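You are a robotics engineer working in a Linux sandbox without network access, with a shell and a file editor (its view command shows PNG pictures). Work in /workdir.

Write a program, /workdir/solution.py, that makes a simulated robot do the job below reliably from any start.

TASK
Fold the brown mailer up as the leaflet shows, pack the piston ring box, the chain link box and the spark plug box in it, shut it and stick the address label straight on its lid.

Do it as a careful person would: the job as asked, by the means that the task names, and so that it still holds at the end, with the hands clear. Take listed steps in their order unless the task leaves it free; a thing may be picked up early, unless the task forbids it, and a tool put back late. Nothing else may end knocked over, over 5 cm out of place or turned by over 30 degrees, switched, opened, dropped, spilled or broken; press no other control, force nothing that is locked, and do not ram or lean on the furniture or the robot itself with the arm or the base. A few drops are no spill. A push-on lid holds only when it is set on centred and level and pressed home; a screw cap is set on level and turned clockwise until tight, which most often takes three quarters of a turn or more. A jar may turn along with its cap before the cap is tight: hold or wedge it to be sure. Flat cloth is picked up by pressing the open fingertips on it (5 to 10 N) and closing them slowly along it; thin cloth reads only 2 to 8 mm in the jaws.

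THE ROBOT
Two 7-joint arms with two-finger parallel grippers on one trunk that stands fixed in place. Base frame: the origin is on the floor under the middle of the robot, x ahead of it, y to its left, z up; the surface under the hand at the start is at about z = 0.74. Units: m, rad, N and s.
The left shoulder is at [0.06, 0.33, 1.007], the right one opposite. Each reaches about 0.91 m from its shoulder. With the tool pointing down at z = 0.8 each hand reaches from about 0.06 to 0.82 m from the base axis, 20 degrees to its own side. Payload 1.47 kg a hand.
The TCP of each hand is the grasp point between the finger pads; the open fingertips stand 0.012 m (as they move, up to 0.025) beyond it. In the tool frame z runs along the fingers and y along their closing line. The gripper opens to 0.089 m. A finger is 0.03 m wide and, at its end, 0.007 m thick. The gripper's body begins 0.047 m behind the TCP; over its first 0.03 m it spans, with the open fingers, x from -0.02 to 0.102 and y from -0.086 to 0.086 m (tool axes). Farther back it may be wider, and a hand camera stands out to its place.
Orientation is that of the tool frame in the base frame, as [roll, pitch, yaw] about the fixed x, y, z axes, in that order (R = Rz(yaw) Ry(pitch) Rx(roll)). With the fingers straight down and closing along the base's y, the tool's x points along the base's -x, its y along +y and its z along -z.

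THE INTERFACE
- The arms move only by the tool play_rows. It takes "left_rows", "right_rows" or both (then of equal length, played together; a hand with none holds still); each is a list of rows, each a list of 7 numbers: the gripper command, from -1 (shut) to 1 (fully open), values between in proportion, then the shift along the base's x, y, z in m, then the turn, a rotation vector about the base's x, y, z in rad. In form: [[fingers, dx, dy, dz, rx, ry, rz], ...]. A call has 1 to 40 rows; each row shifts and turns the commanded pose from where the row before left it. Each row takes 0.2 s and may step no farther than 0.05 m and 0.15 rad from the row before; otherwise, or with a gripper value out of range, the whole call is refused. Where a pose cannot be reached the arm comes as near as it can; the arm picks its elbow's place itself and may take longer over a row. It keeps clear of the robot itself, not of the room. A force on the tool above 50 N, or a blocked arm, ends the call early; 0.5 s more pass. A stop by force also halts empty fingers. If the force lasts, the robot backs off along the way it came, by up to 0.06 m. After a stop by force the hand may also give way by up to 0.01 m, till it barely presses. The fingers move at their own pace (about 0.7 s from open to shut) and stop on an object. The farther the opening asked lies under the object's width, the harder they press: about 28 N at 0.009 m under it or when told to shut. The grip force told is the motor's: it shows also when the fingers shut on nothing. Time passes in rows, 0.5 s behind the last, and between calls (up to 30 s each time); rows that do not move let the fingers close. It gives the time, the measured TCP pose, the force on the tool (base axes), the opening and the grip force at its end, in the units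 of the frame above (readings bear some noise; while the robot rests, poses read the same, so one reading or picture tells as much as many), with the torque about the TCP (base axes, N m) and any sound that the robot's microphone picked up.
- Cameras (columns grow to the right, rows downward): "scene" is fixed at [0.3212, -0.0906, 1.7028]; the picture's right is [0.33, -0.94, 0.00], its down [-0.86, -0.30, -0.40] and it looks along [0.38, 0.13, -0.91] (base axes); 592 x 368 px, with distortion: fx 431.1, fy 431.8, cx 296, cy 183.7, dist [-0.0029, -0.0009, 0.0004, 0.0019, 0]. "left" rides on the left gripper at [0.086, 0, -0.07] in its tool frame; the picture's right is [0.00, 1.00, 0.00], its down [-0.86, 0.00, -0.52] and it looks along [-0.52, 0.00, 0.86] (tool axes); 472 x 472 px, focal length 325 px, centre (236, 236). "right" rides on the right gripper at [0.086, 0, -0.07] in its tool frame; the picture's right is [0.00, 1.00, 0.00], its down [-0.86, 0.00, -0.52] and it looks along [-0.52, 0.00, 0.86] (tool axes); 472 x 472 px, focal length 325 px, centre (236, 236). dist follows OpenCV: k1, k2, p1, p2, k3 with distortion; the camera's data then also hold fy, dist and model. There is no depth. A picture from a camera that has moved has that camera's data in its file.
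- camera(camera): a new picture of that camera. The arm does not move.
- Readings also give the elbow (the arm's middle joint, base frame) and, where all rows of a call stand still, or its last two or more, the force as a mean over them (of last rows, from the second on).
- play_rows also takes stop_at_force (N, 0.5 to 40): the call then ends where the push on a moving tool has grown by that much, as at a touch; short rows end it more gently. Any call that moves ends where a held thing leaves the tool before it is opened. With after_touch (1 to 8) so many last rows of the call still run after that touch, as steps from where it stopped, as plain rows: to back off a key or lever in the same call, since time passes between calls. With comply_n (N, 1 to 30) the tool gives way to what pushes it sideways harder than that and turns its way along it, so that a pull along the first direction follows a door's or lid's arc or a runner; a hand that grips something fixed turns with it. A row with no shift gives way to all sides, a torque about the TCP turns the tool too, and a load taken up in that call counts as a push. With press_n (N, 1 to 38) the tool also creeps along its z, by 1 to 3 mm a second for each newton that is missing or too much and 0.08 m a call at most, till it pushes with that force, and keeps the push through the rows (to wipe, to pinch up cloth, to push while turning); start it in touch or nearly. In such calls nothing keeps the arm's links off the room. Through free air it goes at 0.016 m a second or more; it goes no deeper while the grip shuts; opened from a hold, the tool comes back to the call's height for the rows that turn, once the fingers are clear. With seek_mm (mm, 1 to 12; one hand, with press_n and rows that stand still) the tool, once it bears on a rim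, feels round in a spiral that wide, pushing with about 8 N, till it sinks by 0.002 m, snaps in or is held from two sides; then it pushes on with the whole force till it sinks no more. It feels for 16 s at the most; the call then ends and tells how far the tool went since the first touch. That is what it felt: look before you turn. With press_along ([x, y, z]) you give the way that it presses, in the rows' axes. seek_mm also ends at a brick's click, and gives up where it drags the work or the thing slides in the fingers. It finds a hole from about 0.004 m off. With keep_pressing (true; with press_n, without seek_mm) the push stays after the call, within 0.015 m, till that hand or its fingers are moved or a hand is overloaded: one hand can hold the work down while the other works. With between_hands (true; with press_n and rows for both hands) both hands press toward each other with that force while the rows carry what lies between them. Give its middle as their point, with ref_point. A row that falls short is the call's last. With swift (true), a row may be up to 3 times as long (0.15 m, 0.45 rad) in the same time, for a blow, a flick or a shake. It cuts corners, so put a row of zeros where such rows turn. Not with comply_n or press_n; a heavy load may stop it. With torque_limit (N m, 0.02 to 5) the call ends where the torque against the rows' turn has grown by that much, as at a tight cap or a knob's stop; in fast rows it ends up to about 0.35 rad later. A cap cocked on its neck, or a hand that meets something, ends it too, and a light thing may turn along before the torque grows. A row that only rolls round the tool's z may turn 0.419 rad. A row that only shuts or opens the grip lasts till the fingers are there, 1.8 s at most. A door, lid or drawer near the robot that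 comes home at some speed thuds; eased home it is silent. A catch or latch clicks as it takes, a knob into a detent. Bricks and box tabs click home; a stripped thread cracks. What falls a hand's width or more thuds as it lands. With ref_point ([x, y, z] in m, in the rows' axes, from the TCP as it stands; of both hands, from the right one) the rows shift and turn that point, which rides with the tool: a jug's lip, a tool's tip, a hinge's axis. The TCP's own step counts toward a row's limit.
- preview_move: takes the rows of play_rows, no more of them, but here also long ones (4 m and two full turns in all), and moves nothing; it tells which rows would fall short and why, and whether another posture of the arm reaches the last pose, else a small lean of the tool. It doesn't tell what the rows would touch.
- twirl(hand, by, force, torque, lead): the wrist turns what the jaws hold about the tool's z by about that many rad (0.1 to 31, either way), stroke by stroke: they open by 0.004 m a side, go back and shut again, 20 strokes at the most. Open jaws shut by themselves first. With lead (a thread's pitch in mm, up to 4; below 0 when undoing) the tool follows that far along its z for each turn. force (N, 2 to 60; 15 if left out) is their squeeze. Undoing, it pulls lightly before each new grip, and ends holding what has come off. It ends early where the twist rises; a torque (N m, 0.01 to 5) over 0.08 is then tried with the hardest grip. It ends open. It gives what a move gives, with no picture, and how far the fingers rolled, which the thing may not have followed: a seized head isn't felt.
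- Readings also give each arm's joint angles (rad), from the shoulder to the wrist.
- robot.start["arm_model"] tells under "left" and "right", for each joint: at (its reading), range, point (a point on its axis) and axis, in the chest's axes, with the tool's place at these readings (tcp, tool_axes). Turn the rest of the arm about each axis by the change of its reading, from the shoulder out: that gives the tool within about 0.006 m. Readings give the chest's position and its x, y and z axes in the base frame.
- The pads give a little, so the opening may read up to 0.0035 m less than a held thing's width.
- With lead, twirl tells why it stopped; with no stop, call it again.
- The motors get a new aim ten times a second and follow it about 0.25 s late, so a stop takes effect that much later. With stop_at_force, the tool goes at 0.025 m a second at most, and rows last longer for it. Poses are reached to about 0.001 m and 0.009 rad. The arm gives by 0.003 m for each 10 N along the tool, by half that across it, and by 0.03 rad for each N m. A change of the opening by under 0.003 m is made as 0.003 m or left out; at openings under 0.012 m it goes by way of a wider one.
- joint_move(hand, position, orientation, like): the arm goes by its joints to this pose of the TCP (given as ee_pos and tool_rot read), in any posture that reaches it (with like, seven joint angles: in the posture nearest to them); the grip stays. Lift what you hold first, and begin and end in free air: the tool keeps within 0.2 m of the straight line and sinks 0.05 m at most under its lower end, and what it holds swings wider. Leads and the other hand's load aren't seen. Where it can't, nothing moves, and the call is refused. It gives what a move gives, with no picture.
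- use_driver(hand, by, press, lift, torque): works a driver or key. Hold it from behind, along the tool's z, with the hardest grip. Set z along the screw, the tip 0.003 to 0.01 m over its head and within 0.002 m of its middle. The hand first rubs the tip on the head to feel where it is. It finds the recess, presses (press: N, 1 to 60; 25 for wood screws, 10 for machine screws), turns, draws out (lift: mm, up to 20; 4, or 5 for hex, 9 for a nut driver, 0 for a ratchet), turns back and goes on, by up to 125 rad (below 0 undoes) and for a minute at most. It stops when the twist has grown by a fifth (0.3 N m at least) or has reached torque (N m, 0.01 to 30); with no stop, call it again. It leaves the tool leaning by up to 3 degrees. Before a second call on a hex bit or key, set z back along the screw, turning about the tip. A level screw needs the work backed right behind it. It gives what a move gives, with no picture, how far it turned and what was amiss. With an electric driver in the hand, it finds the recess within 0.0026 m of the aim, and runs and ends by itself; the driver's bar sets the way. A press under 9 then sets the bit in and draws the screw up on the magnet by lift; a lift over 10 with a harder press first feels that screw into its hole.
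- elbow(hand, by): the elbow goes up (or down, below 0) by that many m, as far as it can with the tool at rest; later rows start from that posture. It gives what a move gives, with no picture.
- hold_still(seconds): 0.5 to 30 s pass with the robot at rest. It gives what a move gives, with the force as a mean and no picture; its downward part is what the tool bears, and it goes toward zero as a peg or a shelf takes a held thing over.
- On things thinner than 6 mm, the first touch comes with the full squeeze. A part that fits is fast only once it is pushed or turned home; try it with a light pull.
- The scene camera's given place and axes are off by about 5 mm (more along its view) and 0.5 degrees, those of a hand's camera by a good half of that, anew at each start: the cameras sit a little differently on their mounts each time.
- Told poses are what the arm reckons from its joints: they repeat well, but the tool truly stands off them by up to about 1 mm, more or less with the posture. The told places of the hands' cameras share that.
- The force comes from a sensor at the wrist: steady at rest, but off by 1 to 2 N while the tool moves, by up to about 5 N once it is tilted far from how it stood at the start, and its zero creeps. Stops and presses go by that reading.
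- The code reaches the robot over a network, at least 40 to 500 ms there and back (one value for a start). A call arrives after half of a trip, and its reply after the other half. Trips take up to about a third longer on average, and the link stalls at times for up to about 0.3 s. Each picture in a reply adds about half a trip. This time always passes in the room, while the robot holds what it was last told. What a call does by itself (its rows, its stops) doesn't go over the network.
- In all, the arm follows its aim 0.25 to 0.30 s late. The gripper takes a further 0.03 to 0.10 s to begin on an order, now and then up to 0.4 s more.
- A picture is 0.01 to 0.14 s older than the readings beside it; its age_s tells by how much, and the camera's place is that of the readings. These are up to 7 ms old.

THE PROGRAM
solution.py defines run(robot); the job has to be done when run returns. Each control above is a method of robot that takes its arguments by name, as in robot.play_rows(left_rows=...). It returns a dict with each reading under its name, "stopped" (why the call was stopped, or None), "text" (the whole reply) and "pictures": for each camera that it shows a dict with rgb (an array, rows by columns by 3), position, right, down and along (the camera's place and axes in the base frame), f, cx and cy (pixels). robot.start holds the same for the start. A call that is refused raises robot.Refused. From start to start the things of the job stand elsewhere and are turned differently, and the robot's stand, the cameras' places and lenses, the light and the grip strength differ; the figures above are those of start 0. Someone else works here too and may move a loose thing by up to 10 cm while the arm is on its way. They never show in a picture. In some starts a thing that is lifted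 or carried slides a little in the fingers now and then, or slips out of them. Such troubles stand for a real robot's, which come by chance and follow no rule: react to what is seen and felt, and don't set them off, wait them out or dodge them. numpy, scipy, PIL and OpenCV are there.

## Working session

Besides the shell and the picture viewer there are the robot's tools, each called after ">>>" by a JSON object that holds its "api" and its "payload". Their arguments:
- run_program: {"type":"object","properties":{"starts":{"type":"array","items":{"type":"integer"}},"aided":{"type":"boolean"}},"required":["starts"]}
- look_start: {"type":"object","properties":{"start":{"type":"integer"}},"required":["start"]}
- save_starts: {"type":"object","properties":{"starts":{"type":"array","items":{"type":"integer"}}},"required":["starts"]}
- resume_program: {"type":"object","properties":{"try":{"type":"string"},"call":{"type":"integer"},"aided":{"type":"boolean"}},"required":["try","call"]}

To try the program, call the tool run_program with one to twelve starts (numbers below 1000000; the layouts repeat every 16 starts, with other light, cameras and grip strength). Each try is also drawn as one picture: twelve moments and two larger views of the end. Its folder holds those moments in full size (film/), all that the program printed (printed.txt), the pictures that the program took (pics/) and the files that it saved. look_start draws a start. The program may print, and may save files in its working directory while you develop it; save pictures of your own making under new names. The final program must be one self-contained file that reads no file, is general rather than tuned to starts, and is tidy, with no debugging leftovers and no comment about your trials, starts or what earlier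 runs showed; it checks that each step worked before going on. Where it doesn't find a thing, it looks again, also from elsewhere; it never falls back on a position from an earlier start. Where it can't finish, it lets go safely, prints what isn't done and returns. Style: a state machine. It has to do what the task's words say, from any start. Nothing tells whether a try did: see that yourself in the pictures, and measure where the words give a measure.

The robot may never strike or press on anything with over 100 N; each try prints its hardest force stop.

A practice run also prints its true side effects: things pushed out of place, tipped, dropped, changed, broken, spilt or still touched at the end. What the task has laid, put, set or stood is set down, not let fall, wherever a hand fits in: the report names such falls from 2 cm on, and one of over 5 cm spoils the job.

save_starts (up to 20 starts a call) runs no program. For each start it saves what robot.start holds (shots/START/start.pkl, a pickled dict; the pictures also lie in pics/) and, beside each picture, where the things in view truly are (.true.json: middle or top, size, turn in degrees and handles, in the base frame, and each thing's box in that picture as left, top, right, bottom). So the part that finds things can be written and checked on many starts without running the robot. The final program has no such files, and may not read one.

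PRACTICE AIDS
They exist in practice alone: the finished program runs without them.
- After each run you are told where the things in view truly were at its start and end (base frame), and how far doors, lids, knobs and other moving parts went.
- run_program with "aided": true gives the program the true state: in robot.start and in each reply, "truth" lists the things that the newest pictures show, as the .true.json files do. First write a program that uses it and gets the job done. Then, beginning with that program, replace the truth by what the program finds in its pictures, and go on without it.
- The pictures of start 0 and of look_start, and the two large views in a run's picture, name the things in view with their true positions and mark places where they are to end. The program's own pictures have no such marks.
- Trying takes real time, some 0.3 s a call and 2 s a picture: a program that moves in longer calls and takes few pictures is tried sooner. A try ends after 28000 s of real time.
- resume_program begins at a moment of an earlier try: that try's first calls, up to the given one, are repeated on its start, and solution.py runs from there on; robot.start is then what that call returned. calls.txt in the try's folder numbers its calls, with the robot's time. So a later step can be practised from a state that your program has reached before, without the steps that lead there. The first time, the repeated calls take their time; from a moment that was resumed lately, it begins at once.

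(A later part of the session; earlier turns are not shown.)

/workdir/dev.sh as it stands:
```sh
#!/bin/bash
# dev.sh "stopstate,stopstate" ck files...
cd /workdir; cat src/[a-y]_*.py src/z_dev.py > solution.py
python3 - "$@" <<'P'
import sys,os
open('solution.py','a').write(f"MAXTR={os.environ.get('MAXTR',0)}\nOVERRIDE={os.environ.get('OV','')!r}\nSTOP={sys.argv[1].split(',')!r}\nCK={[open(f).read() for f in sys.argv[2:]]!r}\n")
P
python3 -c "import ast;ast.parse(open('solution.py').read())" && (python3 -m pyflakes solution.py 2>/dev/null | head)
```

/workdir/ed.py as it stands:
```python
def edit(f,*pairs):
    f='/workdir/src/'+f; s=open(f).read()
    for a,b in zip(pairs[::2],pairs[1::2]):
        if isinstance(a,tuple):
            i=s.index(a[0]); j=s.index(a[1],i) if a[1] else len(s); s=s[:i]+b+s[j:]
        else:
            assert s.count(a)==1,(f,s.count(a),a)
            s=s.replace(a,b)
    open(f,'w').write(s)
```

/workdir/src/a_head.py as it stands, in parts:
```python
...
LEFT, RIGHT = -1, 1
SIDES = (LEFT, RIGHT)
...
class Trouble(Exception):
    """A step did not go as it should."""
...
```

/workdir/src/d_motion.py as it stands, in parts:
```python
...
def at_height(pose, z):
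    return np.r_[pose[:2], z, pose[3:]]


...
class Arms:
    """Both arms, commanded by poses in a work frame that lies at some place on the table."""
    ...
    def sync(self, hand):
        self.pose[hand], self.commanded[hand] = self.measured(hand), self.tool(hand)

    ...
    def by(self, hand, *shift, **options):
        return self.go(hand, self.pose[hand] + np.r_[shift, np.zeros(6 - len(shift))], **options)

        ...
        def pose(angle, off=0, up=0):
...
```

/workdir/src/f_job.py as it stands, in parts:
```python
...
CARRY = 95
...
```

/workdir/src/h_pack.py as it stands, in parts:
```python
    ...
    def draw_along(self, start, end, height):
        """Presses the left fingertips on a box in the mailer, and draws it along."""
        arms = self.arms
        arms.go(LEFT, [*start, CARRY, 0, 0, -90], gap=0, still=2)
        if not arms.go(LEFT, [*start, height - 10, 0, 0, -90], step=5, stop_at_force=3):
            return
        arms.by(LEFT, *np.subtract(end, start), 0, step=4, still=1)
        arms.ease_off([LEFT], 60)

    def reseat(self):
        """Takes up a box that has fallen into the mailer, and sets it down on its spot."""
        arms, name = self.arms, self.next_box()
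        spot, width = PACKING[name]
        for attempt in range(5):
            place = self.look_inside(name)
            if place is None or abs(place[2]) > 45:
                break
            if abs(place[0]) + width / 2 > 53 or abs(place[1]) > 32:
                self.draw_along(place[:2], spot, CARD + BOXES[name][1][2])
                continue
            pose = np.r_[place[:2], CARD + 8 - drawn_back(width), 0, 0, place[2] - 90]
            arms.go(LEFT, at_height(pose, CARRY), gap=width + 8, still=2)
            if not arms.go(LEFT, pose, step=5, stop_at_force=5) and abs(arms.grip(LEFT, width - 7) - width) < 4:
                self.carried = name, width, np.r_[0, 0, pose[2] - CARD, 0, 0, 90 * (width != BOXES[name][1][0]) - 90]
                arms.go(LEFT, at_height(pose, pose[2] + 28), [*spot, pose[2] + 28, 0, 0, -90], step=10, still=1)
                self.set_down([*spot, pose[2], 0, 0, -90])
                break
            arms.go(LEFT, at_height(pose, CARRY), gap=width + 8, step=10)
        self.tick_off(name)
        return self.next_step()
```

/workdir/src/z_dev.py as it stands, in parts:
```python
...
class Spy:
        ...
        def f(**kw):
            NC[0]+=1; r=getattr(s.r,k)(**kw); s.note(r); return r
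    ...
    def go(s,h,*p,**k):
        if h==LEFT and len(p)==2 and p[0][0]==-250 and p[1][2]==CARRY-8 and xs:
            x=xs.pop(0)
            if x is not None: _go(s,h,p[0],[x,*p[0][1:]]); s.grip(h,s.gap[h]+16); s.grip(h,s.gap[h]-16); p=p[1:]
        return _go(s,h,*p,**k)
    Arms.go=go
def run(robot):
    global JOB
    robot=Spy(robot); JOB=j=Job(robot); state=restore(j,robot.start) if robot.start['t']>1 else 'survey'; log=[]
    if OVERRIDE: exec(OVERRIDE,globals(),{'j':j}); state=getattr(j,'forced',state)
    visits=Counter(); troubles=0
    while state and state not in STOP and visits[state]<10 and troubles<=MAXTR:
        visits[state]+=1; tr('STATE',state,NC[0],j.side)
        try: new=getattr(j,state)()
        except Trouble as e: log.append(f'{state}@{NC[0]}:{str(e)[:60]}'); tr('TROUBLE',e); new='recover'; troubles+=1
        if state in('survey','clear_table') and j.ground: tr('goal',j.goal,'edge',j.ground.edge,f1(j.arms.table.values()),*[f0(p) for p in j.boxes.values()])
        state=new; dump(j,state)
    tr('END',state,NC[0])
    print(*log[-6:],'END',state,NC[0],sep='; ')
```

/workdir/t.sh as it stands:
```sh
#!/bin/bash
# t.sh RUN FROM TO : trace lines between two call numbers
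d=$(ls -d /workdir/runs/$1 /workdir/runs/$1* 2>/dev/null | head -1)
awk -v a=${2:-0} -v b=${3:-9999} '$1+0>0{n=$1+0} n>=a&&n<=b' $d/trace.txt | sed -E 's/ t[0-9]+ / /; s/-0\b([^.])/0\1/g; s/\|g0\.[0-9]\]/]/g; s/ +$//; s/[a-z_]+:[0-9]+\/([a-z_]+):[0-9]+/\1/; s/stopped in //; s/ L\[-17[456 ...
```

>>> {"api": "resume_program", "payload": {"try": "095_start3", "call": 413, "aided": true}}

```text
start 3: the program ran to its end; ended at 1288 s after 131 calls; force stops 0; side effects: ring box was dropped, not set down; link box was dropped, not set down; plug box was dropped, not set down; piston ring box was let fall 6 cm into its place; chain link box was let fall 7 cm into its place; spark plug box was let fall 9 cm into its place; picture: runs/096_start3/film.png
truly, at the start (base frame, m): brown mailer middle [0.561, -0.011, 0.741], turned 15.0 degrees; piston ring box middle [0.674, 0.319, 0.748], turned 99.0 degrees; brown mailer inside top [0.56, -0.007, 0.743], turned 15.0 degrees; chain link box middle [0.487, 0.364, 0.748], turned 101.0 degrees; spark plug box middle [0.594, 0.394, 0.75], turned 179.0 degrees; address label middle [0.636, -0.201, 0.815], turned -124.0 degrees; brown mailer left front ear middle [0.474, -0.121, 0.741], turned to -0.0 degrees (shut 90.0, open 0.0); brown mailer left outer wall middle [0.442, -0.042, 0.741], turned to -0.0 degrees (shut 90.0, open 0.0); brown mailer left wall top middle [0.409, -0.051, 0.741], turned to -0.0 degrees (shut 90.0, open 0.0); brown mailer left inner wall middle [0.375, -0.059, 0.741], turned to 0.0 degrees (shut 90.0, open 0.0); brown mailer front wall middle [0.582, -0.094, 0.741], turned to 0.0 degrees (shut 90.0, open 0.0); brown mailer left back ear middle [0.432, 0.042, 0.741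], turned to 0.0 degrees (shut 90.0, open 0.0); new cylinder barrel middle [0.44, 0.528, 0.778], turned -90.0 degrees; brown mailer back wall middle [0.539, 0.072, 0.741], turned to -0.0 degrees (shut 90.0, open 0.0); brown mailer tuck flap middle [0.498, 0.23, 0.741], turned to -0.0 degrees (shut 90.0, open 0.0); label feeder middle [0.676, -0.228, 0.777], turned -124.0 degrees
truly, at the end (base frame, m): brown mailer middle [0.417, 0.005, 0.741], turned -90.0 degrees; piston ring box middle [0.44, 0.033, 0.771], turned 5.0 degrees; brown mailer inside top [0.421, 0.005, 0.743], turned -90.0 degrees; chain link box middle [0.414, 0.05, 0.768], turned 1.0 degrees; spark plug box middle [0.377, -0.038, 0.753], turned -91.0 degrees; address label middle [0.636, -0.201, 0.815], turned -124.0 degrees; brown mailer right lid wing middle [0.501, -0.097, 0.848], turned to -0.5 degrees (shut 90.0, open 0.0); brown mailer left lid wing middle [0.5, 0.108, 0.847], turned to -1.3 degrees (shut 90.0, open 0.0); brown mailer left wall top middle [0.417, 0.136, 0.794], turned to 30.8 degrees (shut 90.0, open 0.0); brown mailer left inner wall middle [0.417, 0.105, 0.802], turned to 89.4 degrees (shut 90.0, open 0.0); brown mailer right wall top middle [0.418, -0.083, 0.805], turned to 80.4 degrees (shut 90.0, open 0.0); brown mailer tuck flap middle [0.546, 0.006, 0.914], turned to 0.6 degrees (shut 90.0, open 0.0); brown mailer lid middle [0.5, 0.005, 0.848], turned to -35.8 degrees (shut 90.0, open 0.0); brown mailer right outer wall middle [0.418, -0.086, 0.773], turned to 89.6 degrees (shut 90.0, open 0.0); brown mailer right inner wall middle [0.418, -0.079, 0.775], turned to 98.8 degrees (shut 90.0, open 0.0); brown mailer left outer wall middle [0.417, 0.116, 0.766], turned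 to 51.3 degrees (shut 90.0, open 0.0)
truly, parts that move: brown mailer left front ear turns from 90 (shut) to 0 (open) degrees: -0 at the start, -37.2 to 155.3 on the way, 89.4 at the end; brown mailer left outer wall turns from 90 (shut) to 0 (open) degrees: -0 at the start, -0 to 90.5 on the way, 51.3 at the end; brown mailer left wall top turns from 90 (shut) to 0 (open) degrees: -0 at the start, -0.3 to 60.1 on the way, 30.8 at the end; brown mailer left inner wall turns from 90 (shut) to 0 (open) degrees: 0 at the start, 0 to 154.7 on the way, 89.4 at the end; brown mailer front wall turns from 90 (shut) to 0 (open) degrees: 0 at the start, -1.3 to 149.2 on the way, 89.2 at the end; brown mailer left back ear turns from 90 (shut) to 0 (open) degrees: 0 at the start, -59.6 to 153.2 on the way, 89.1 at the end; brown mailer back wall turns from 90 (shut) to 0 (open) degrees: -0 at the start, -0 to 155.4 on the way, 90.9 at the end; brown mailer tuck flap turns from 90 (shut) to 0 (open) degrees: -0 at the start, -0 to 2.4 on the way, 0.6 at the end
pack@430:a box has slipped out of the jaws; pack@471:a box has slipped out of the jaws; pack@512:a box has slipped out of the jaws; END; fold_wing; 546
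```

```bash
cd /workdir && W=140 ./t.sh 096_start3 424 550 | grep -v -E "^[0-9]+ (look|home|swing_to|back_off) |PULL" | head -70
```

```text
425 straighte L[-248 19 95|1 1 0|g55.6/16] M -3 5 -3 0
  LOOK (1,) err 0.1 -2.6 0.2 LI=-33/-36 TU=1/1 cpu0.6
427 pack:1459 L[-45 19 95|0 1 0|g55.6/16] R[177 16 250|0 0 0] M 0 3 0 0
428 grip L[-45 19 95|0 0 0|g64.4] R[177 16 250|0 0 0] M 0 3 0 0
429 grip L[-45 19 95|1 1 0|g48.5] R[177 16 250|0 0 0] M 0 3 0 0
430 pack:1459 L[25 19 87|1 1 0|g48.5] R[178 16 250|0 0 0] M 0 3 0 0
TROUBLE a box has slipped out of the jaws
STATE recover 430 -1
  LOOK () err -0.4 -1.7 0.4 LI=-33/-36 TU=2/1 cpu1.5
  TICK piston ring box red:0.6 0.2 blue:0.0 0.0 yellow:0.0 0.0
STATE reseat 445 -1
446 look_insi L[2 8 126|1 0 0|g88.4] R[175 8 250|0 0 0] M 0 2 0 0
  SEE piston ring box None err
448 tick_off L[-198 -11 131|0 0 0|g88.4] R[175 8 250|0 0 0] M 0 2 0 0
  LOOK () err -0.5 -2.3 0.5 LI=-34/-36 TU=2/1 cpu0.7
  TICK piston ring box red:0.6 0.2 blue:0.0 0.0 yellow:0.0 0.0
STATE pack 457 -1
458 pick L[-363 484 95|1 0 0|g51.7] R[168 428 250|0 0 0] M -6 418 0 0
  SEE chain link box -365.3 486.5 10.7 err -1.3 -0.5 -0.3
460 pick L[-365 486 40|0 1 0|g51.7] R[168 428 250|0 0 0] M -6 418 0 0
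461 pick L[-365 486 5|0 0 0|g51.7] R[168 428 250|0 0 0] M -6 418 0 0
462 grip L[-365 486 6|1 1 0|g32.0/18] R[168 428 250|0 0 0] M -6 418 0 0
463 pick L[-365 486 40|0 1 -1|g32.0/18] R[168 428 250|0 0 0] M -6 418 0 0
464 pack:1451 L[-358 73 95|0 1 -1|g32.0/18] M 1 2 -1 0
465 pack:1454 L[-249 22 96|0 0 0|g32.0/18] M 1 2 -1 0
  LOOK (1,) err -0.3 -2.1 0.2 LI=-33/-36 TU=2/1 cpu0.6
468 pack:1459 L[-57 22 96|1 1 0|g32.0/19] M 0 2 0 0
469 grip L[-57 22 96|1 0 0|g41.1] M 0 2 0 0
470 grip L[-57 22 96|1 0 0|g25.2] M 0 2 0 0
471 pack:1459 L[-34 22 87|0 1 0|g25.2] M 0 2 0 0
TROUBLE a box has slipped out of the jaws
STATE recover 471 -1
  LOOK () err -0.4 -1.9 0.3 LI=-33/-36 TU=1/1 cpu1.4
  TICK chain link box red:0.5 0.2 blue:0.4 0.0 yellow:0.0 0.0
STATE reseat 486 -1
487 look_insi L[0 10 125|1 1 0|g88.7] M 0 2 0 0
  SEE chain link box None err
489 tick_off L[-200 -11 130|1 1 0|g88.7] M 0 2 0 0
  LOOK () err -0.5 -2.6 0.5 LI=-34/-36 TU=2/1 cpu0.7
  TICK chain link box red:0.5 0.2 blue:0.4 0.0 yellow:0.0 0.0
STATE pack 498 -1
499 pick L[-396 593 95|0 0 0|g88.7] R[169 427 250|0 0 0] M -6 418 0 0
  SEE spark plug box -395.2 595.1 -90.7 err -1.2 1.1 0.3
501 pick L[-395 595 40|0 0 0|g88.7] R[169 427 250|0 0 0] M -6 418 0 0
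502 pick L[-395 595 -3|1 1 0|g88.7] R[169 427 250|0 0 0] M -6 418 0 0
503 grip L[-395 595 -3|1 1 0|g78.0/16] R[169 427 250|0 0 0] M -6 418 0 0
504 pick L[-395 594 40|0 0 0|g78.0/16] R[169 427 250|0 0 0] M -6 418 0 0
505 pack:1451 L[-387 183 96|0 0 0|g78.0/17] M 1 3 -1 0
506 pack:1454 L[-250 -26 96|1 1 -1|g78.0/17] M 1 3 -1 0
  LOOK (1,) err -0.3 -2.3 0.2 LI=-33/-36 TU=2/1 cpu0.5
509 pack:1459 L[-35 -25 95|1 0 -1|g78.0/17] M 0 2 0 0
510 grip L[-36 -25 95|1 0 0|g87.2] M 1 1 0 0
511 grip L[-36 -25 95|1 0 0|g71.2] M 1 1 0 0
512 pack:1459 L[0 -25 87|0 0 0|g71.2] M 1 1 0 0
TROUBLE a box has slipped out of the jaws
STATE recover 512 -1
  LOOK () err -1.2 -1.2 0.4 LI=-33/-36 TU=1/1 cpu1.4
  TICK spark plug box red:0.5 0.2 blue:0.4 0.0 yellow:0.8 0.7
STATE reseat 528 -1
529 look_insi L[0 10 125|1 0 0|g88.7] M 1 1 0 0
  SEE spark plug box 37.7 376.9 -0.7 err -0.3 -0.1 0.3
531 draw_alon L[44 -40 95|1 0 0] M 1 1 0 0
532 draw_alon L[44 -39 64|0 1 1] M 1 1 0 0 row 9 (left hand): the force on the tool changed
533 draw_alon L[0 -26 63|1 0 0] M 1 1 0 0
534 ease_off L[0 -25 65|1 0 0] M 1 1 0 0
535 ease_off L[0 -26 124|0 0 0] M 1 1 0 0
536 look_insi L[0 10 125|1 0 0|g88.7] M 1 1 0 0
  SEE spark plug box None err
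538 tick_off L[-200 -11 130|1 1 0|g88.7] M 1 1 0 0
  LOOK () err -1.0 -1.7 0.5 LI=-34/-36 TU=2/1 cpu0.9
```

```bash
cd /workdir && cat > e.py <<'E'
from ed import edit
edit('h_pack.py',"self.draw_along(place[:2], spot,","self.draw_along(np.clip(place[:2], (-58, -33), (58, 33)), spot,")
edit('z_dev.py',"def run(robot):",'''def abort_at(fn,nth):
    _c=Arms.call; n=[0]
    def call(s,c,**k):
        r=_c(s,c,**k)
        if any(f.name==fn for f in traceback.extract_stack()):
            n[0]+=1
            if n[0]==nth: [s.sync(h) for h in SIDES]; raise Trouble('dev abort')
        return r
    Arms.call=call
def which(d): return min(d.items(),key=lambda e:abs(e[0]-T['brown mailer']['centre'][0]))[1]
def run(robot):''')
E
python3 e.py && MAXTR=8 OV='a,b=which({.561:([-46,-56,-36],3),.454:([-52,None,-20],7),.614:([0,-40,None],11),.583:([-62,-66,None],15)}); drop_at(a); abort_at("draw_lid",b)' ./dev.sh push_parcel,take_label
```

```text
(no output)
```

>>> {"api": "run_program", "payload": {"starts": [3,5,8,22], "aided": true}}

```text
start 3: the program ran to its end; ended at 1844 s after 759 calls; force stops 0; side effects: ring box was dropped, not set down; link box was dropped, not set down; plug box was dropped, not set down; piston ring box was let fall 9 cm into its place; chain link box was let fall 7 cm into its place; spark plug box was let fall 9 cm into its place; picture: runs/097_start3/film.png
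truly, at the start (base frame, m): brown mailer middle [0.561, -0.011, 0.741], turned 15.0 degrees; piston ring box middle [0.674, 0.319, 0.748], turned 99.0 degrees; brown mailer inside top [0.56, -0.007, 0.743], turned 15.0 degrees; chain link box middle [0.487, 0.364, 0.748], turned 101.0 degrees; spark plug box middle [0.594, 0.394, 0.75], turned 179.0 degrees; address label middle [0.636, -0.201, 0.815], turned -124.0 degrees; brown mailer left front ear middle [0.474, -0.121, 0.741], turned to -0.0 degrees (shut 90.0, open 0.0); brown mailer left outer wall middle [0.442, -0.042, 0.741], turned to -0.0 degrees (shut 90.0, open 0.0); brown mailer left wall top middle [0.409, -0.051, 0.741], turned to -0.0 degrees (shut 90.0, open 0.0); brown mailer left inner wall middle [0.375, -0.059, 0.741], turned to 0.0 degrees (shut 90.0, open 0.0); brown mailer front wall middle [0.582, -0.094, 0.741], turned to 0.0 degrees (shut 90.0, open 0.0); brown mailer left back ear middle [0.432, 0.042, 0.741], turned to 0.0 degrees (shut 90.0, open 0.0); new cylinder barrel middle [0.44, 0.528, 0.778], turned -90.0 degrees; brown mailer back wall middle [0.539, 0.072, 0.741], turned to -0.0 degrees (shut 90.0, open 0.0); brown mailer tuck flap middle [0.498, 0.23, 0.741], turned to -0.0 degrees (shut 90.0, open 0.0); label feeder middle [0.676, -0.228, 0.777], turned -124.0 degrees
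truly, at the end (base frame, m): brown mailer middle [0.391, -0.004, 0.741], turned -94.0 degrees; address label middle [0.636, -0.201, 0.815], turned -124.0 degrees; brown mailer tuck flap middle [0.34, -0.001, 0.787], turned to 95.8 degrees (shut 90.0, open 0.0); brown mailer lid middle [0.392, -0.004, 0.81], turned to 83.3 degrees (shut 90.0, open 0.0); brown mailer front wall middle [0.337, 0.0, 0.773], turned to 89.4 degrees (shut 90.0, open 0.0); brown mailer right wall top middle [0.385, -0.092, 0.805], turned to 81.2 degrees (shut 90.0, open 0.0); brown mailer right lid wing middle [0.384, -0.081, 0.787], turned to 95.5 degrees (shut 90.0, open 0.0); brown mailer right front ear middle [0.355, -0.089, 0.772], turned to 89.5 degrees (shut 90.0, open 0.0); brown mailer right inner wall middle [0.386, -0.088, 0.775], turned to 98.1 degrees (shut 90.0, open 0.0); brown mailer left lid wing middle [0.394, 0.066, 0.788], turned to 112.9 degrees (shut 90.0, open 0.0); brown mailer right outer wall middle [0.385, -0.095, 0.773], turned to 89.6 degrees (shut 90.0, open 0.0); brown mailer left wall top middle [0.397, 0.083, 0.805], turned to 82.0 degrees (shut 90.0, open 0.0); brown mailer back wall middle [0.445, -0.008, 0.773], turned to 91.1 degrees (shut 90.0, open 0.0); brown mailer left inner wall middle [0.397, 0.08, 0.774], turned to 97.3 degrees (shut 90.0, open 0.0); brown mailer left outer wall middle [0.397, 0.087, 0.773], turned to 89.6 degrees (shut 90.0, open 0.0); label feeder middle [0.676, -0.228, 0.777], turned -124.0 degrees
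truly, parts that move: brown mailer left front ear turns from 90 (shut) to 0 (open) degrees: -0 at the start, -31.3 to 153.9 on the way, 89.5 at the end; brown mailer left outer wall turns from 90 (shut) to 0 (open) degrees: -0 at the start, -0 to 90.5 on the way, 89.6 at the end; brown mailer left wall top turns from 90 (shut) to 0 (open) degrees: -0 at the start, -0.3 to 84.8 on the way, 82 at the end; brown mailer left inner wall turns from 90 (shut) to 0 (open) degrees: 0 at the start, 0 to 154.4 on the way, 97.3 at the end; brown mailer front wall turns from 90 (shut) to 0 (open) degrees: 0 at the start, -2 to 147.8 on the way, 89.4 at the end; brown mailer left back ear turns from 90 (shut) to 0 (open) degrees: 0 at the start, -59.8 to 153.5 on the way, 89.5 at the end; brown mailer back wall turns from 90 (shut) to 0 (open) degrees: -0 at the start, -0 to 155.5 on the way, 91.1 at the end; brown mailer tuck flap turns from 90 (shut) to 0 (open) degrees: -0 at the start, -0 to 108.2 on the way, 95.8 at the end
draw_lid@647:dev abort; press_lid@689:the lid does not go home; press_lid@708:the lid does not go home; press_lid@725:the lid does not go home; press_lid@742:the lid does not go home; press_lid@759:the lid does not go home; END; recover; 759

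start 5: the program ran to its end; ended at 1511 s after 723 calls; force stops 0; side effects: ring box was dropped, not set down; plug box was dropped, not set down; piston ring box was let fall 9 cm into its place; spark plug box was let fall 9 cm into its place; picture: runs/097_start5/film.png
truly, at the start (base frame, m): brown mailer middle [0.454, -0.033, 0.741], turned -110.0 degrees; piston ring box middle [0.74, 0.177, 0.748], turned -54.0 degrees; brown mailer inside top [0.458, -0.034, 0.743], turned -110.0 degrees; chain link box middle [0.598, 0.235, 0.748], turned -109.0 degrees; spark plug box middle [0.447, 0.219, 0.75], turned -153.0 degrees; address label middle [0.577, -0.332, 0.815], turned -113.0 degrees; brown mailer right outer wall middle [0.413, -0.148, 0.741], turned to -0.0 degrees (shut 90.0, open 0.0); brown mailer right wall top middle [0.401, -0.181, 0.741], turned to 0.0 degrees (shut 90.0, open 0.0); brown mailer right inner wall middle [0.39, -0.213, 0.741], turned to 0.0 degrees (shut 90.0, open 0.0); brown mailer right back ear middle [0.496, -0.166, 0.741], turned to 0.0 degrees (shut 90.0, open 0.0); brown mailer right front ear middle [0.338, -0.109, 0.741], turned to -0.0 degrees (shut 90.0, open 0.0); brown mailer right lid wing middle [0.58, -0.187, 0.741], turned to 0.0 degrees (shut 90.0, open 0.0); brown mailer back wall middle [0.535, -0.062, 0.741], turned to -0.0 degrees (shut 90.0, open 0.0); brown mailer front wall middle [0.374, -0.004, 0.741], turned to 0.0 degrees (shut 90.0, open 0.0); brown mailer left front ear middle [0.413, 0.1, 0.741], turned to -0.0 degrees (shut 90.0, open 0.0); brown mailer left inner wall middle [0.519, 0.147, 0.741], turned to 0.0 degrees (shut 90.0, open 0.0)
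truly, at the end (base frame, m): brown mailer middle [0.436, 0.028, 0.741], turned -91.0 degrees; piston ring box middle [0.458, 0.073, 0.751], turned -92.0 degrees; address label middle [0.577, -0.332, 0.815], turned -113.0 degrees; brown mailer left wall top middle [0.437, 0.116, 0.805], turned to 81.0 degrees (shut 90.0, open 0.0); brown mailer right wall top middle [0.435, -0.06, 0.805], turned to 78.3 degrees (shut 90.0, open 0.0); brown mailer left lid wing middle [0.437, 0.093, 0.784], turned to 128.8 degrees (shut 90.0, open 0.0); brown mailer left outer wall middle [0.437, 0.119, 0.773], turned to 89.6 degrees (shut 90.0, open 0.0); brown mailer right lid wing middle [0.436, -0.049, 0.779], turned to 96.2 degrees (shut 90.0, open 0.0); brown mailer left inner wall middle [0.437, 0.112, 0.775], turned to 98.3 degrees (shut 90.0, open 0.0); brown mailer right outer wall middle [0.434, -0.063, 0.773], turned to 89.7 degrees (shut 90.0, open 0.0); brown mailer right inner wall middle [0.435, -0.056, 0.775], turned to 101.0 degrees (shut 90.0, open 0.0); brown mailer lid middle [0.436, 0.028, 0.802], turned to 91.3 degrees (shut 90.0, open 0.0); brown mailer back wall middle [0.489, 0.027, 0.773], turned to 91.2 degrees (shut 90.0, open 0.0); brown mailer front wall middle [0.381, 0.029, 0.773], turned to 89.2 degrees (shut 90.0, open 0.0); new cylinder barrel middle [0.44, 0.428, 0.778], turned -90.0 degrees; new cylinder head middle [0.567, 0.428, 0.766], turned -90.0 degrees
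truly, parts that move: brown mailer right outer wall turns from 90 (shut) to 0 (open) degrees: -0 at the start, -0 to 90.5 on the way, 89.7 at the end; brown mailer right wall top turns from 90 (shut) to 0 (open) degrees: 0 at the start, 0 to 82.2 on the way, 78.3 at the end; brown mailer right inner wall turns from 90 (shut) to 0 (open) degrees: 0 at the start, 0 to 154.5 on the way, 101 at the end; brown mailer right back ear turns from 90 (shut) to 0 (open) degrees: 0 at the start, -55.6 to 149.7 on the way, 89.5 at the end; brown mailer right front ear turns from 90 (shut) to 0 (open) degrees: -0 at the start, -27.9 to 151.5 on the way, 89.5 at the end; brown mailer right lid wing turns from 90 (shut) to 0 (open) degrees: 0 at the start, -0.3 to 162.6 on the way, 96.2 at the end; brown mailer back wall turns from 90 (shut) to 0 (open) degrees: -0 at the start, -0 to 154.3 on the way, 91.2 at the end; brown mailer front wall turns from 90 (shut) to 0 (open) degrees: 0 at the start, -0.1 to 147 on the way, 89.2 at the end
front_wall@112:the front wall has slipped off the fingertip; pack@433:a box has slipped out of the jaws; pack@531:a box has slipped out of the jaws; draw_lid@661:dev abort; press_lid@694:the lid does not go home; END; push_parcel; 723

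start 8: the program ran to its end; ended at 1486 s after 670 calls; force stops 0; side effects: ring box was dropped, not set down; link box was dropped, not set down; piston ring box was let fall 8 cm into its place; chain link box was let fall 8 cm into its place; picture: runs/097_start8/film.png
truly, at the start (base frame, m): brown mailer middle [0.614, 0.048, 0.741], turned -125.0 degrees; piston ring box middle [0.547, 0.376, 0.748], turned 129.0 degrees; brown mailer inside top [0.617, 0.045, 0.743], turned -125.0 degrees; chain link box middle [0.691, 0.371, 0.748], turned 46.0 degrees; spark plug box middle [0.498, 0.229, 0.75], turned -19.0 degrees; address label middle [0.713, -0.229, 0.815], turned -103.0 degrees; brown mailer right inner wall middle [0.504, -0.109, 0.741], turned to 0.0 degrees (shut 90.0, open 0.0); brown mailer right wall top middle [0.524, -0.081, 0.741], turned to 0.0 degrees (shut 90.0, open 0.0); brown mailer right outer wall middle [0.544, -0.053, 0.741], turned to -0.0 degrees (shut 90.0, open 0.0); brown mailer right front ear middle [0.481, 0.005, 0.741], turned to -0.0 degrees (shut 90.0, open 0.0); brown mailer right back ear middle [0.619, -0.092, 0.741], turned to 0.0 degrees (shut 90.0, open 0.0); brown mailer front wall middle [0.544, 0.097, 0.741], turned to 0.0 degrees (shut 90.0, open 0.0); brown mailer right lid wing middle [0.694, -0.134, 0.741], turned to 0.0 degrees (shut 90.0, open 0.0); brown mailer back wall middle [0.684, -0.001, 0.741], turned to -0.0 degrees (shut 90.0, open 0.0); new cylinder barrel middle [0.49, 0.528, 0.778], turned -90.0 degrees; label feeder middle [0.759, -0.24, 0.777], turned -103.0 degrees
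truly, at the end (base frame, m): brown mailer middle [0.47, 0.0, 0.741], turned -87.0 degrees; address label middle [0.713, -0.229, 0.815], turned -103.0 degrees; brown mailer left wall top middle [0.466, 0.088, 0.805], turned to 78.9 degrees (shut 90.0, open 0.0); brown mailer right wall top middle [0.474, -0.087, 0.805], turned to 81.1 degrees (shut 90.0, open 0.0); brown mailer left lid wing middle [0.468, 0.078, 0.779], turned to 93.3 degrees (shut 90.0, open 0.0); brown mailer left outer wall middle [0.466, 0.091, 0.773], turned to 89.7 degrees (shut 90.0, open 0.0); brown mailer left inner wall middle [0.467, 0.084, 0.775], turned to 100.3 degrees (shut 90.0, open 0.0); brown mailer right lid wing middle [0.475, -0.077, 0.779], turned to 96.3 degrees (shut 90.0, open 0.0); brown mailer right outer wall middle [0.474, -0.091, 0.773], turned to 89.6 degrees (shut 90.0, open 0.0); brown mailer right inner wall middle [0.474, -0.084, 0.775], turned to 98.1 degrees (shut 90.0, open 0.0); brown mailer lid middle [0.471, 0.0, 0.802], turned to 91.4 degrees (shut 90.0, open 0.0); brown mailer back wall middle [0.524, 0.003, 0.773], turned to 91.1 degrees (shut 90.0, open 0.0); brown mailer front wall middle [0.416, -0.002, 0.773], turned to 89.2 degrees (shut 90.0, open 0.0); label feeder middle [0.759, -0.24, 0.777], turned -103.0 degrees; new cylinder barrel middle [0.49, 0.528, 0.778], turned -90.0 degrees
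truly, parts that move: brown mailer right inner wall turns from 90 (shut) to 0 (open) degrees: 0 at the start, 0 to 154.6 on the way, 98.1 at the end; brown mailer right wall top turns from 90 (shut) to 0 (open) degrees: 0 at the start, -0.9 to 85.2 on the way, 81.1 at the end; brown mailer right outer wall turns from 90 (shut) to 0 (open) degrees: -0 at the start, -0.1 to 90.5 on the way, 89.6 at the end; brown mailer right front ear turns from 90 (shut) to 0 (open) degrees: -0 at the start, -28.4 to 150.6 on the way, 89.5 at the end; brown mailer right back ear turns from 90 (shut) to 0 (open) degrees: 0 at the start, -48.5 to 151.1 on the way, 89.5 at the end; brown mailer front wall turns from 90 (shut) to 0 (open) degrees: 0 at the start, -2.6 to 147.2 on the way, 89.2 at the end; brown mailer right lid wing turns from 90 (shut) to 0 (open) degrees: 0 at the start, -1.3 to 162.4 on the way, 96.3 at the end; brown mailer back wall turns from 90 (shut) to 0 (open) degrees: -0 at the start, -0 to 152.3 on the way, 91.1 at the end
pack@420:a box has slipped out of the jaws; pack@468:a box has slipped out of the jaws; draw_lid@627:dev abort; END; push_parcel; 670

start 22: the program ran to its end; ended at 1705 s after 741 calls; force stops 0; side effects: link box was dropped, not set down; chain link box was let fall 9 cm into its place; picture: runs/097_start22/film.png
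truly, at the start (base frame, m): brown mailer middle [0.583, -0.064, 0.741], turned -56.0 degrees; piston ring box middle [0.78, 0.231, 0.748], turned 53.0 degrees; brown mailer inside top [0.586, -0.062, 0.743], turned -56.0 degrees; chain link box middle [0.65, 0.247, 0.748], turned 176.0 degrees; spark plug box middle [0.55, 0.238, 0.75], turned -31.0 degrees; address label middle [0.746, -0.373, 0.815], turned -63.0 degrees; brown mailer front wall middle [0.512, -0.111, 0.741], turned to 0.0 degrees (shut 90.0, open 0.0); brown mailer left front ear middle [0.451, -0.018, 0.741], turned to -0.0 degrees (shut 90.0, open 0.0); brown mailer right front ear middle [0.575, -0.203, 0.741], turned to -0.0 degrees (shut 90.0, open 0.0); brown mailer left outer wall middle [0.515, 0.038, 0.741], turned to -0.0 degrees (shut 90.0, open 0.0); brown mailer right outer wall middle [0.651, -0.165, 0.741], turned to -0.0 degrees (shut 90.0, open 0.0); brown mailer left wall top middle [0.495, 0.067, 0.741], turned to 0.0 degrees (shut 90.0, open 0.0); brown mailer right wall top middle [0.671, -0.194, 0.741], turned to 0.0 degrees (shut 90.0, open 0.0); brown mailer left inner wall middle [0.476, 0.095, 0.741], turned to 0.0 degrees (shut 90.0, open 0.0); brown mailer right inner wall middle [0.69, -0.223, 0.741], turned to 0.0 degrees (shut 90.0, open 0.0); brown mailer back wall middle [0.654, -0.016, 0.741], turned to -0.0 degrees (shut 90.0, open 0.0)
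truly, at the end (base frame, m): brown mailer middle [0.513, 0.006, 0.741], turned -91.0 degrees; address label middle [0.746, -0.373, 0.815], turned -63.0 degrees; brown mailer right wall top middle [0.512, -0.082, 0.805], turned to 77.7 degrees (shut 90.0, open 0.0); brown mailer left wall top middle [0.515, 0.094, 0.805], turned to 77.3 degrees (shut 90.0, open 0.0); brown mailer right lid wing middle [0.513, -0.071, 0.779], turned to 95.1 degrees (shut 90.0, open 0.0); brown mailer left lid wing middle [0.516, 0.083, 0.779], turned to 95.4 degrees (shut 90.0, open 0.0); brown mailer right outer wall middle [0.512, -0.085, 0.773], turned to 89.7 degrees (shut 90.0, open 0.0); brown mailer left outer wall middle [0.515, 0.097, 0.773], turned to 89.7 degrees (shut 90.0, open 0.0); brown mailer right inner wall middle [0.512, -0.078, 0.775], turned to 101.5 degrees (shut 90.0, open 0.0); brown mailer left inner wall middle [0.515, 0.09, 0.775], turned to 101.9 degrees (shut 90.0, open 0.0); brown mailer lid middle [0.514, 0.006, 0.802], turned to 91.3 degrees (shut 90.0, open 0.0); brown mailer back wall middle [0.567, 0.005, 0.773], turned to 91.2 degrees (shut 90.0, open 0.0); brown mailer front wall middle [0.459, 0.007, 0.773], turned to 89.2 degrees (shut 90.0, open 0.0); brown mailer tuck flap middle [0.462, 0.007, 0.772], turned to 88.3 degrees (shut 90.0, open 0.0); new cylinder barrel middle [0.54, 0.428, 0.778], turned -90.0 degrees; new cylinder head middle [0.667, 0.428, 0.766], turned -90.0 degrees
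truly, parts that move: brown mailer front wall turns from 90 (shut) to 0 (open) degrees: 0 at the start, -2.4 to 149.1 on the way, 89.2 at the end; brown mailer left front ear turns from 90 (shut) to 0 (open) degrees: -0 at the start, -37 to 151.1 on the way, 89.5 at the end; brown mailer right front ear turns from 90 (shut) to 0 (open) degrees: -0 at the start, -37 to 151.1 on the way, 89.5 at the end; brown mailer left outer wall turns from 90 (shut) to 0 (open) degrees: -0 at the start, -0.1 to 90.5 on the way, 89.7 at the end; brown mailer right outer wall turns from 90 (shut) to 0 (open) degrees: -0 at the start, -0.1 to 90.5 on the way, 89.7 at the end; brown mailer left wall top turns from 90 (shut) to 0 (open) degrees: 0 at the start, -0.6 to 81.5 on the way, 77.3 at the end; brown mailer right wall top turns from 90 (shut) to 0 (open) degrees: 0 at the start, -0.2 to 82.8 on the way, 77.7 at the end; brown mailer left inner wall turns from 90 (shut) to 0 (open) degrees: 0 at the start, 0 to 154.6 on the way, 101.9 at the end
pack@478:a box has slipped out of the jaws; draw_lid@641:dev abort; press_lid@661:the lid does not go home; press_lid@679:the lid does not go home; press_lid@697:the lid does not go home; press_lid@715:the lid does not go home; END; take_label; 741
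```

```bash
cd /workdir && for s in 3 5 8 22; do echo "== $s"; W=100 ./t.sh 097_start$s 400 660 | awk '/STATE reseat/{p=1} /tick_off|STATE pack|STATE fold/{p=0} p' | grep -v -E "^[0-9]+ (look|home|swing_to|back_off|look_insi|ease_off) |PULL" | sed -E 's/ M .* (row [0-9]+).*/ \1/' | head -28; done
```

```text
== 3
STATE reseat 454 -1
  SEE piston ring box -49.6 432.8 -86.7 err -1.6 -0.2 0.3
457 draw_alon L[-48 20 94|0 1 0] M 1 1 0 0
458 draw_alon L[-47 21 19|0 1 1] row 18
459 draw_alon L[22 20 18|1 0 0] M 2 2 0 0
  SEE piston ring box -47.1 433.4 3.4 err -0.1 -0.6 0.4
464 draw_alon L[-46 19 95|1 1 0] M 2 2 0 0
465 draw_alon L[-46 20 19|1 0 1] row 18
466 draw_alon L[21 19 19|1 1 0] M 2 2 0 0
  SEE piston ring box -47.6 439.3 -87.0 err -1.6 5.3 -0.0
471 draw_alon L[-45 26 94|0 1 0] M 2 2 0 0
472 draw_alon L[-45 27 19|0 0 0] row 18
473 draw_alon L[22 20 19|1 1 0] M 3 3 0 0
  SEE piston ring box -45.3 433.9 3.2 err -0.3 -1.1 0.2
478 draw_alon L[-44 20 95|1 0 0] M 3 3 0 0
479 draw_alon L[-43 21 19|0 1 0] row 18
480 draw_alon L[22 19 19|0 1 0] M 4 3 1 0
  SEE piston ring box -44.7 434.3 -86.7 err -0.7 -0.7 0.3
485 draw_alon L[-44 21 95|1 0 0] M 4 3 1 0
486 draw_alon L[-43 21 19|0 1 0] row 18
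487 draw_alon L[22 20 19|0 1 0] M 4 3 1 0
STATE reseat 528 -1
  SEE chain link box None err
STATE reseat 569 -1
  SEE spark plug box None err
== 5
STATE reseat 449 -1
  SEE piston ring box -88.3 464.1 -93.6 err -1.3 0.1 0.4
452 draw_alon L[-52 18 96|1 -1 1] M 0 0 0 0
453 draw_alon L[-52 19 19|0 0 1] row 18
454 draw_alon L[22 19 18|1 -1 1] M 1 0 0 0
  SEE piston ring box -86.8 464.7 -3.5 err -0.8 0.7 0.5
459 draw_alon L[-51 20 95|0 0 0] M 1 0 0 0
460 draw_alon L[-51 21 19|1 0 1] row 18
461 draw_alon L[22 20 19|0 0 1] M 2 0 0 0
  SEE piston ring box -85.7 465.5 -94.0 err -0.7 0.5 0.0
466 draw_alon L[-50 20 95|1 -1 0] M 2 0 0 0
467 draw_alon L[-50 20 19|0 0 1] row 18
468 draw_alon L[22 20 19|1 0 0] M 3 0 0 0
  SEE piston ring box -85.2 464.9 -3.8 err -0.2 -0.1 0.2
473 draw_alon L[-50 20 95|0 0 1] M 3 0 0 0
474 draw_alon L[-50 20 19|1 0 1] row 18
475 draw_alon L[22 20 19|1 0 0] M 4 1 0 0 FR=89
  SEE piston ring box -84.0 464.8 -93.5 err -1.0 -0.2 0.5
480 draw_alon L[-48 20 95|1 -1 0] M 4 1 0 0
481 draw_alon L[-48 21 19|0 -1 2] row 18
482 draw_alon L[22 20 19|1 -1 0] M 5 1 0 0
STATE reseat 547 -1
  SEE spark plug box -51.1 420.0 -0.3 err 0.9 -0.0 0.7
550 draw_alon L[-20 -27 95|1 0 0] M 0 -1 0 0
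551 draw_alon L[-20 -26 23|1 0 1] row 17
552 draw_alon L[0 -26 23|1 -1 0] M 1 0 0 0
  SEE spark plug box -50.5 420.2 -0.0 err 1.5 0.2 -0.0
557 draw_alon L[-19 -26 95|1 0 0] M 1 0 0 0
== 8
STATE reseat 435 -1
  SEE piston ring box -0.1 499.2 -91.4 err -0.1 2.2 0.6
438 reseat:1495 L[-1 21 95|0 0 0|g63.5] M 0 0 0 0
439 reseat:1496 L[-1 21 8|1 0 0|g63.5] M 0 0 0 0
440 grip L[-1 21 8|1 0 1|g55.7/16] M 0 0 0 0
441 reseat:1498 L[22 20 36|0 0 0|g55.7/17] M 0 0 0 0
442 set_down L[21 20 12|0 0 0|g55.7/17] M 0 0 0 0
443 set_down L[22 20 8|0 0 0|g55.7/17] row 4
444 grip L[22 20 8|1 0 0|g61.5] M 0 0 0 0
445 set_down L[22 20 37|0 0 0|g61.5] M 0 0 0 0
STATE reseat 484 -1
  SEE chain link box -39.1 502.6 -93.8 err 0.9 2.6 0.2
487 draw_alon L[-39 25 95|0 0 0] M 0 0 0 0
488 draw_alon L[-38 25 19|1 0 1] row 18
489 draw_alon L[-34 22 19|0 0 0] M 0 0 0 0
  SEE chain link box -38.9 502.7 -93.3 err 1.1 2.7 0.7
494 draw_alon L[-40 24 94|1 0 0] M 0 0 0 0
495 draw_alon L[-41 24 19|0 0 1] row 18
496 draw_alon L[-35 22 19|1 0 0] M 0 0 0 0
  SEE chain link box -38.6 502.6 86.6 err 0.4 1.6 0.6
501 draw_alon L[-39 24 95|1 0 0] M 0 0 0 0
502 draw_alon L[-39 24 19|0 0 0] row 18
503 draw_alon L[-34 22 19|0 0 0] M 0 0 0 0
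  SEE chain link box -38.4 502.8 86.3 err 0.6 1.8 0.3
508 draw_alon L[-39 24 95|0 0 0] M 0 0 0 0
509 draw_alon L[-39 24 19|0 0 1] row 18
510 draw_alon L[-34 21 19|0 0 0] M 1 0 0 0
  SEE chain link box -38.1 503.3 86.3 err 0.9 2.3 0.3
== 22
STATE reseat 445 -1
  SEE piston ring box -20.8 549.6 -88.7 err -0.8 -1.4 -0.7
448 reseat:1495 L[-12 23 95|0 0 0|g63.6] M 0 0 0 0
449 reseat:1496 L[-11 23 8|-1 0 0|g63.6] M 0 0 0 0
450 grip L[-11 23 9|0 0 1|g55.3/17] M -1 0 0 0
451 reseat:1498 L[22 20 36|-1 0 0|g55.3/16] M 0 0 0 0
452 set_down L[22 20 12|0 0 0|g55.3/17] M 0 0 0 0
453 set_down L[22 21 9|0 0 0|g55.3/16] row 4
454 grip L[22 21 9|-1 0 0|g61.6] M 0 0 0 0
455 set_down L[22 20 37|0 0 0|g61.6] M 0 0 0 0
STATE reseat 494 -1
  SEE chain link box -75.9 556.2 85.5 err -3.9 6.2 0.5
497 draw_alon L[-58 29 95|0 0 0] M 0 0 0 0
498 draw_alon L[-58 29 19|-1 0 2] row 18
499 draw_alon L[-35 22 19|-1 0 0] M 0 0 0 0
  SEE chain link box -74.7 556.7 85.5 err -3.7 6.7 0.5
504 draw_alon L[-58 30 95|0 0 0] M 0 0 0 0
505 draw_alon L[-58 30 19|-1 0 1] row 18
506 draw_alon L[-34 23 19|-1 0 0] M 0 1 0 0
  SEE chain link box -72.4 555.0 77.5 err -1.4 4.0 -7.5
511 draw_alon L[-58 28 95|0 0 0] M 0 1 0 0
512 draw_alon L[-58 28 19|-1 0 1] row 18
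513 draw_alon L[-35 22 19|-1 0 0] M 1 1 0 0
  SEE chain link box -71.7 556.9 90.7 err -1.7 5.9 5.7
518 draw_alon L[-58 30 95|0 0 0] M 1 1 0 0
519 draw_alon L[-58 30 19|0 1 1] row 18
520 draw_alon L[-34 22 19|0 0 0] M 1 1 0 0
  SEE chain link box -71.4 556.4 90.7 err -1.4 5.4 5.7
```

```bash
cd /workdir && W=130 ./t.sh 097_start22 636 745 | grep -v -E "^[0-9]+ (look|home|swing_to|look_insi|ease_off) |PULL" | sed -E 's/L\[[^]]*\] //' | head -62
```

```text
636 track R[15 -18 115|1 -4 4|g46.4] M 1 2 0 0 LI=50 TU=106
637 track R[14 -24 100|-1 -3 3|g46.4] M 1 2 0 0 LI=57
638 track R[15 -25 88|-1 -3 2|g46.4] M 1 2 0 0 LI=60
639 track R[15 -24 80|0 -4 4|g47.1/3] M 1 2 0 0 LI=64
640 draw_lid:1605 R[16 -29 80|-1 1 2|g46.0] M 2 0 -1 0 LI=67 TU=104 row 3 (right hand): the held thing left
641 draw_lid:1605 R[15 -30 80|0 0 3|g46.0] M 1 -1 -1 0
TROUBLE dev abort
STATE recover 641 -1
642 back_off R[15 -30 80|-1 0 3|g46.0] M 1 -1 -1 0
643 back_off R[15 -30 79|-2 0 2|g46.4] M 1 -1 -1 0
644 back_off R[15 -46 115|-1 0 0|g46.0] M 2 -2 -1 0
645 back_off R[15 -46 229|-1 0 1|g46.0] M 2 -2 -1 0
  LOOK () err 0.1 0.3 0.2 LI=71/67 TU=97/104 Rwi=97/95 Lwi=97/94 cpu2.0
STATE press_lid 654 -1
655 press_lid:1615 R[14 -49 88|0 0 1|g88.7] M 0 0 0 0
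656 press_lid:1618 R[15 -57 67|0 0 3|g88.7] M 0 -1 0 0 LI=77 TU=100
657 press_lid:1618 R[14 -55 61|1 2 8|g89.7] M 0 -1 0 0 LI=80 TU=98
658 press_lid:1618 R[14 -53 59|2 3 13|g90.1/3] M 0 -1 0 0
659 press_lid:1618 R[15 -51 57|3 4 16|g90.1] M 0 -1 0 0
660 wait R[14 -52 57|2 3 14|g90.1] M 0 -1 0 0 LI=82
661 press_lid:1623 R[15 -59 77|0 0 0|g88.7] M 0 -2 0 0
TROUBLE the lid does not go home
STATE recover 661 -1
662 back_off R[15 -59 118|0 0 0|g88.7] M 0 -2 0 0
663 back_off R[15 -59 230|0 0 0|g88.7] M 0 -2 0 0
  LOOK () err 0.2 0.0 0.3 LI=84/81 TU=91/97 Rwi=97/95 Lwi=97/94 cpu2.1
STATE press_lid 671 -1
672 press_lid:1615 R[15 -49 88|0 0 0|g88.7] M 0 0 0 0
673 press_lid:1618 R[14 -57 66|0 0 0|g88.7] M 0 0 0 0
674 press_lid:1618 R[14 -56 60|1 1 6|g89.7] M 0 0 0 0
675 press_lid:1618 R[14 -54 58|2 3 10|g90.1/3] M 0 -1 0 0
676 press_lid:1618 R[14 -52 57|3 3 14|g90.1] M 0 -1 0 0
677 press_lid:1618 R[14 -50 56|4 4 17|g89.7] M 0 -1 0 0
678 wait R[13 -50 55|3 4 16|g89.7] M -1 -1 0 0
679 press_lid:1623 R[15 -58 73|0 0 0|g88.7] M -1 -1 0 0
TROUBLE the lid does not go home
STATE recover 679 -1
680 back_off R[14 -59 114|0 0 0|g88.7] M -1 -1 0 0
681 back_off R[14 -59 230|0 0 0|g88.7] M -1 -1 0 0
  LOOK () err 0.7 -0.3 0.2 LI=84/81 TU=90/97 Rwi=97/95 Lwi=97/95 cpu1.9
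STATE press_lid 689 -1
690 press_lid:1615 R[14 -50 87|0 0 0|g88.7] M -1 0 0 0
691 press_lid:1618 R[14 -58 66|0 0 0|g88.7] M -1 0 0 0
692 press_lid:1618 R[14 -56 60|1 1 5|g89.1] M -1 0 0 0
693 press_lid:1618 R[14 -53 58|2 3 10|g90.1/3] M -1 0 0 0
694 press_lid:1618 R[14 -52 57|3 3 13|g90.1/2] M -1 0 0 0
695 press_lid:1618 R[14 -49 56|3 4 17|g89.7] M -1 0 0 0
696 wait R[13 -50 56|3 4 16|g89.7] M -1 -1 0 0
697 press_lid:1623 R[15 -58 74|0 0 0|g88.7] M -1 -1 0 0 Lwi=97
TROUBLE the lid does not go home
STATE recover 697 -1
698 back_off R[14 -59 114|0 0 0|g88.7] M -1 -1 0 0
699 back_off R[14 -59 231|0 0 0|g88.7] M -1 -1 0 0
  LOOK () err 0.4 -0.2 0.2 LI=92/82 TU=101/97 Rwi=94/95 Lwi=94/97 cpu2.2
STATE press_lid 707 -1
708 press_lid:1615 R[14 -49 88|0 0 0|g88.7] M 0 0 0 0
709 press_lid:1618 R[14 -58 66|0 0 0|g88.7] M 0 0 0 0
710 press_lid:1618 R[14 -56 60|1 1 6|g89.1] M 0 0 0 0
711 press_lid:1618 R[14 -53 58|2 4 10|g90.1/2] M 0 0 0 0
712 press_lid:1618 R[14 -52 57|3 3 13|g90.1] M 0 0 0 0
713 press_lid:1618 R[14 -50 55|4 4 17|g89.7] M 0 0 0 0 TU=96
714 wait R[13 -51 55|3 4 16|g89.7] M 0 0 0 0 Lwi=100
```

```bash
cd /workdir && cat > e.py <<'E'
from ed import edit
edit('h_pack.py',
"        arms.by(LEFT, *np.subtract(end, start), 0, step=4, still=1)\n","        arms.by(LEFT, 0, 0, -4, step=2, still=1)\n        arms.by(LEFT, *np.subtract(end, start), 0, step=4, still=1)\n",
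"width / 2 > 53","width / 2 > 55",
"arms.go(LEFT, at_height(pose, pose[2] + 28), [*spot, pose[2] + 28, 0, 0, -90], step=10, still=1)","arms.go(LEFT, at_height(pose, CARRY), [*spot, CARRY - 8, 0, 0, -90], step=15, still=1)")
E
python3 e.py && MAXTR=8 OV='a=which({.561:[-46,-56,-36],.454:[-52,None,-30],.614:[0,-40,None]}); drop_at(a)' ./dev.sh fold_wing
```

```text
(no output)
```

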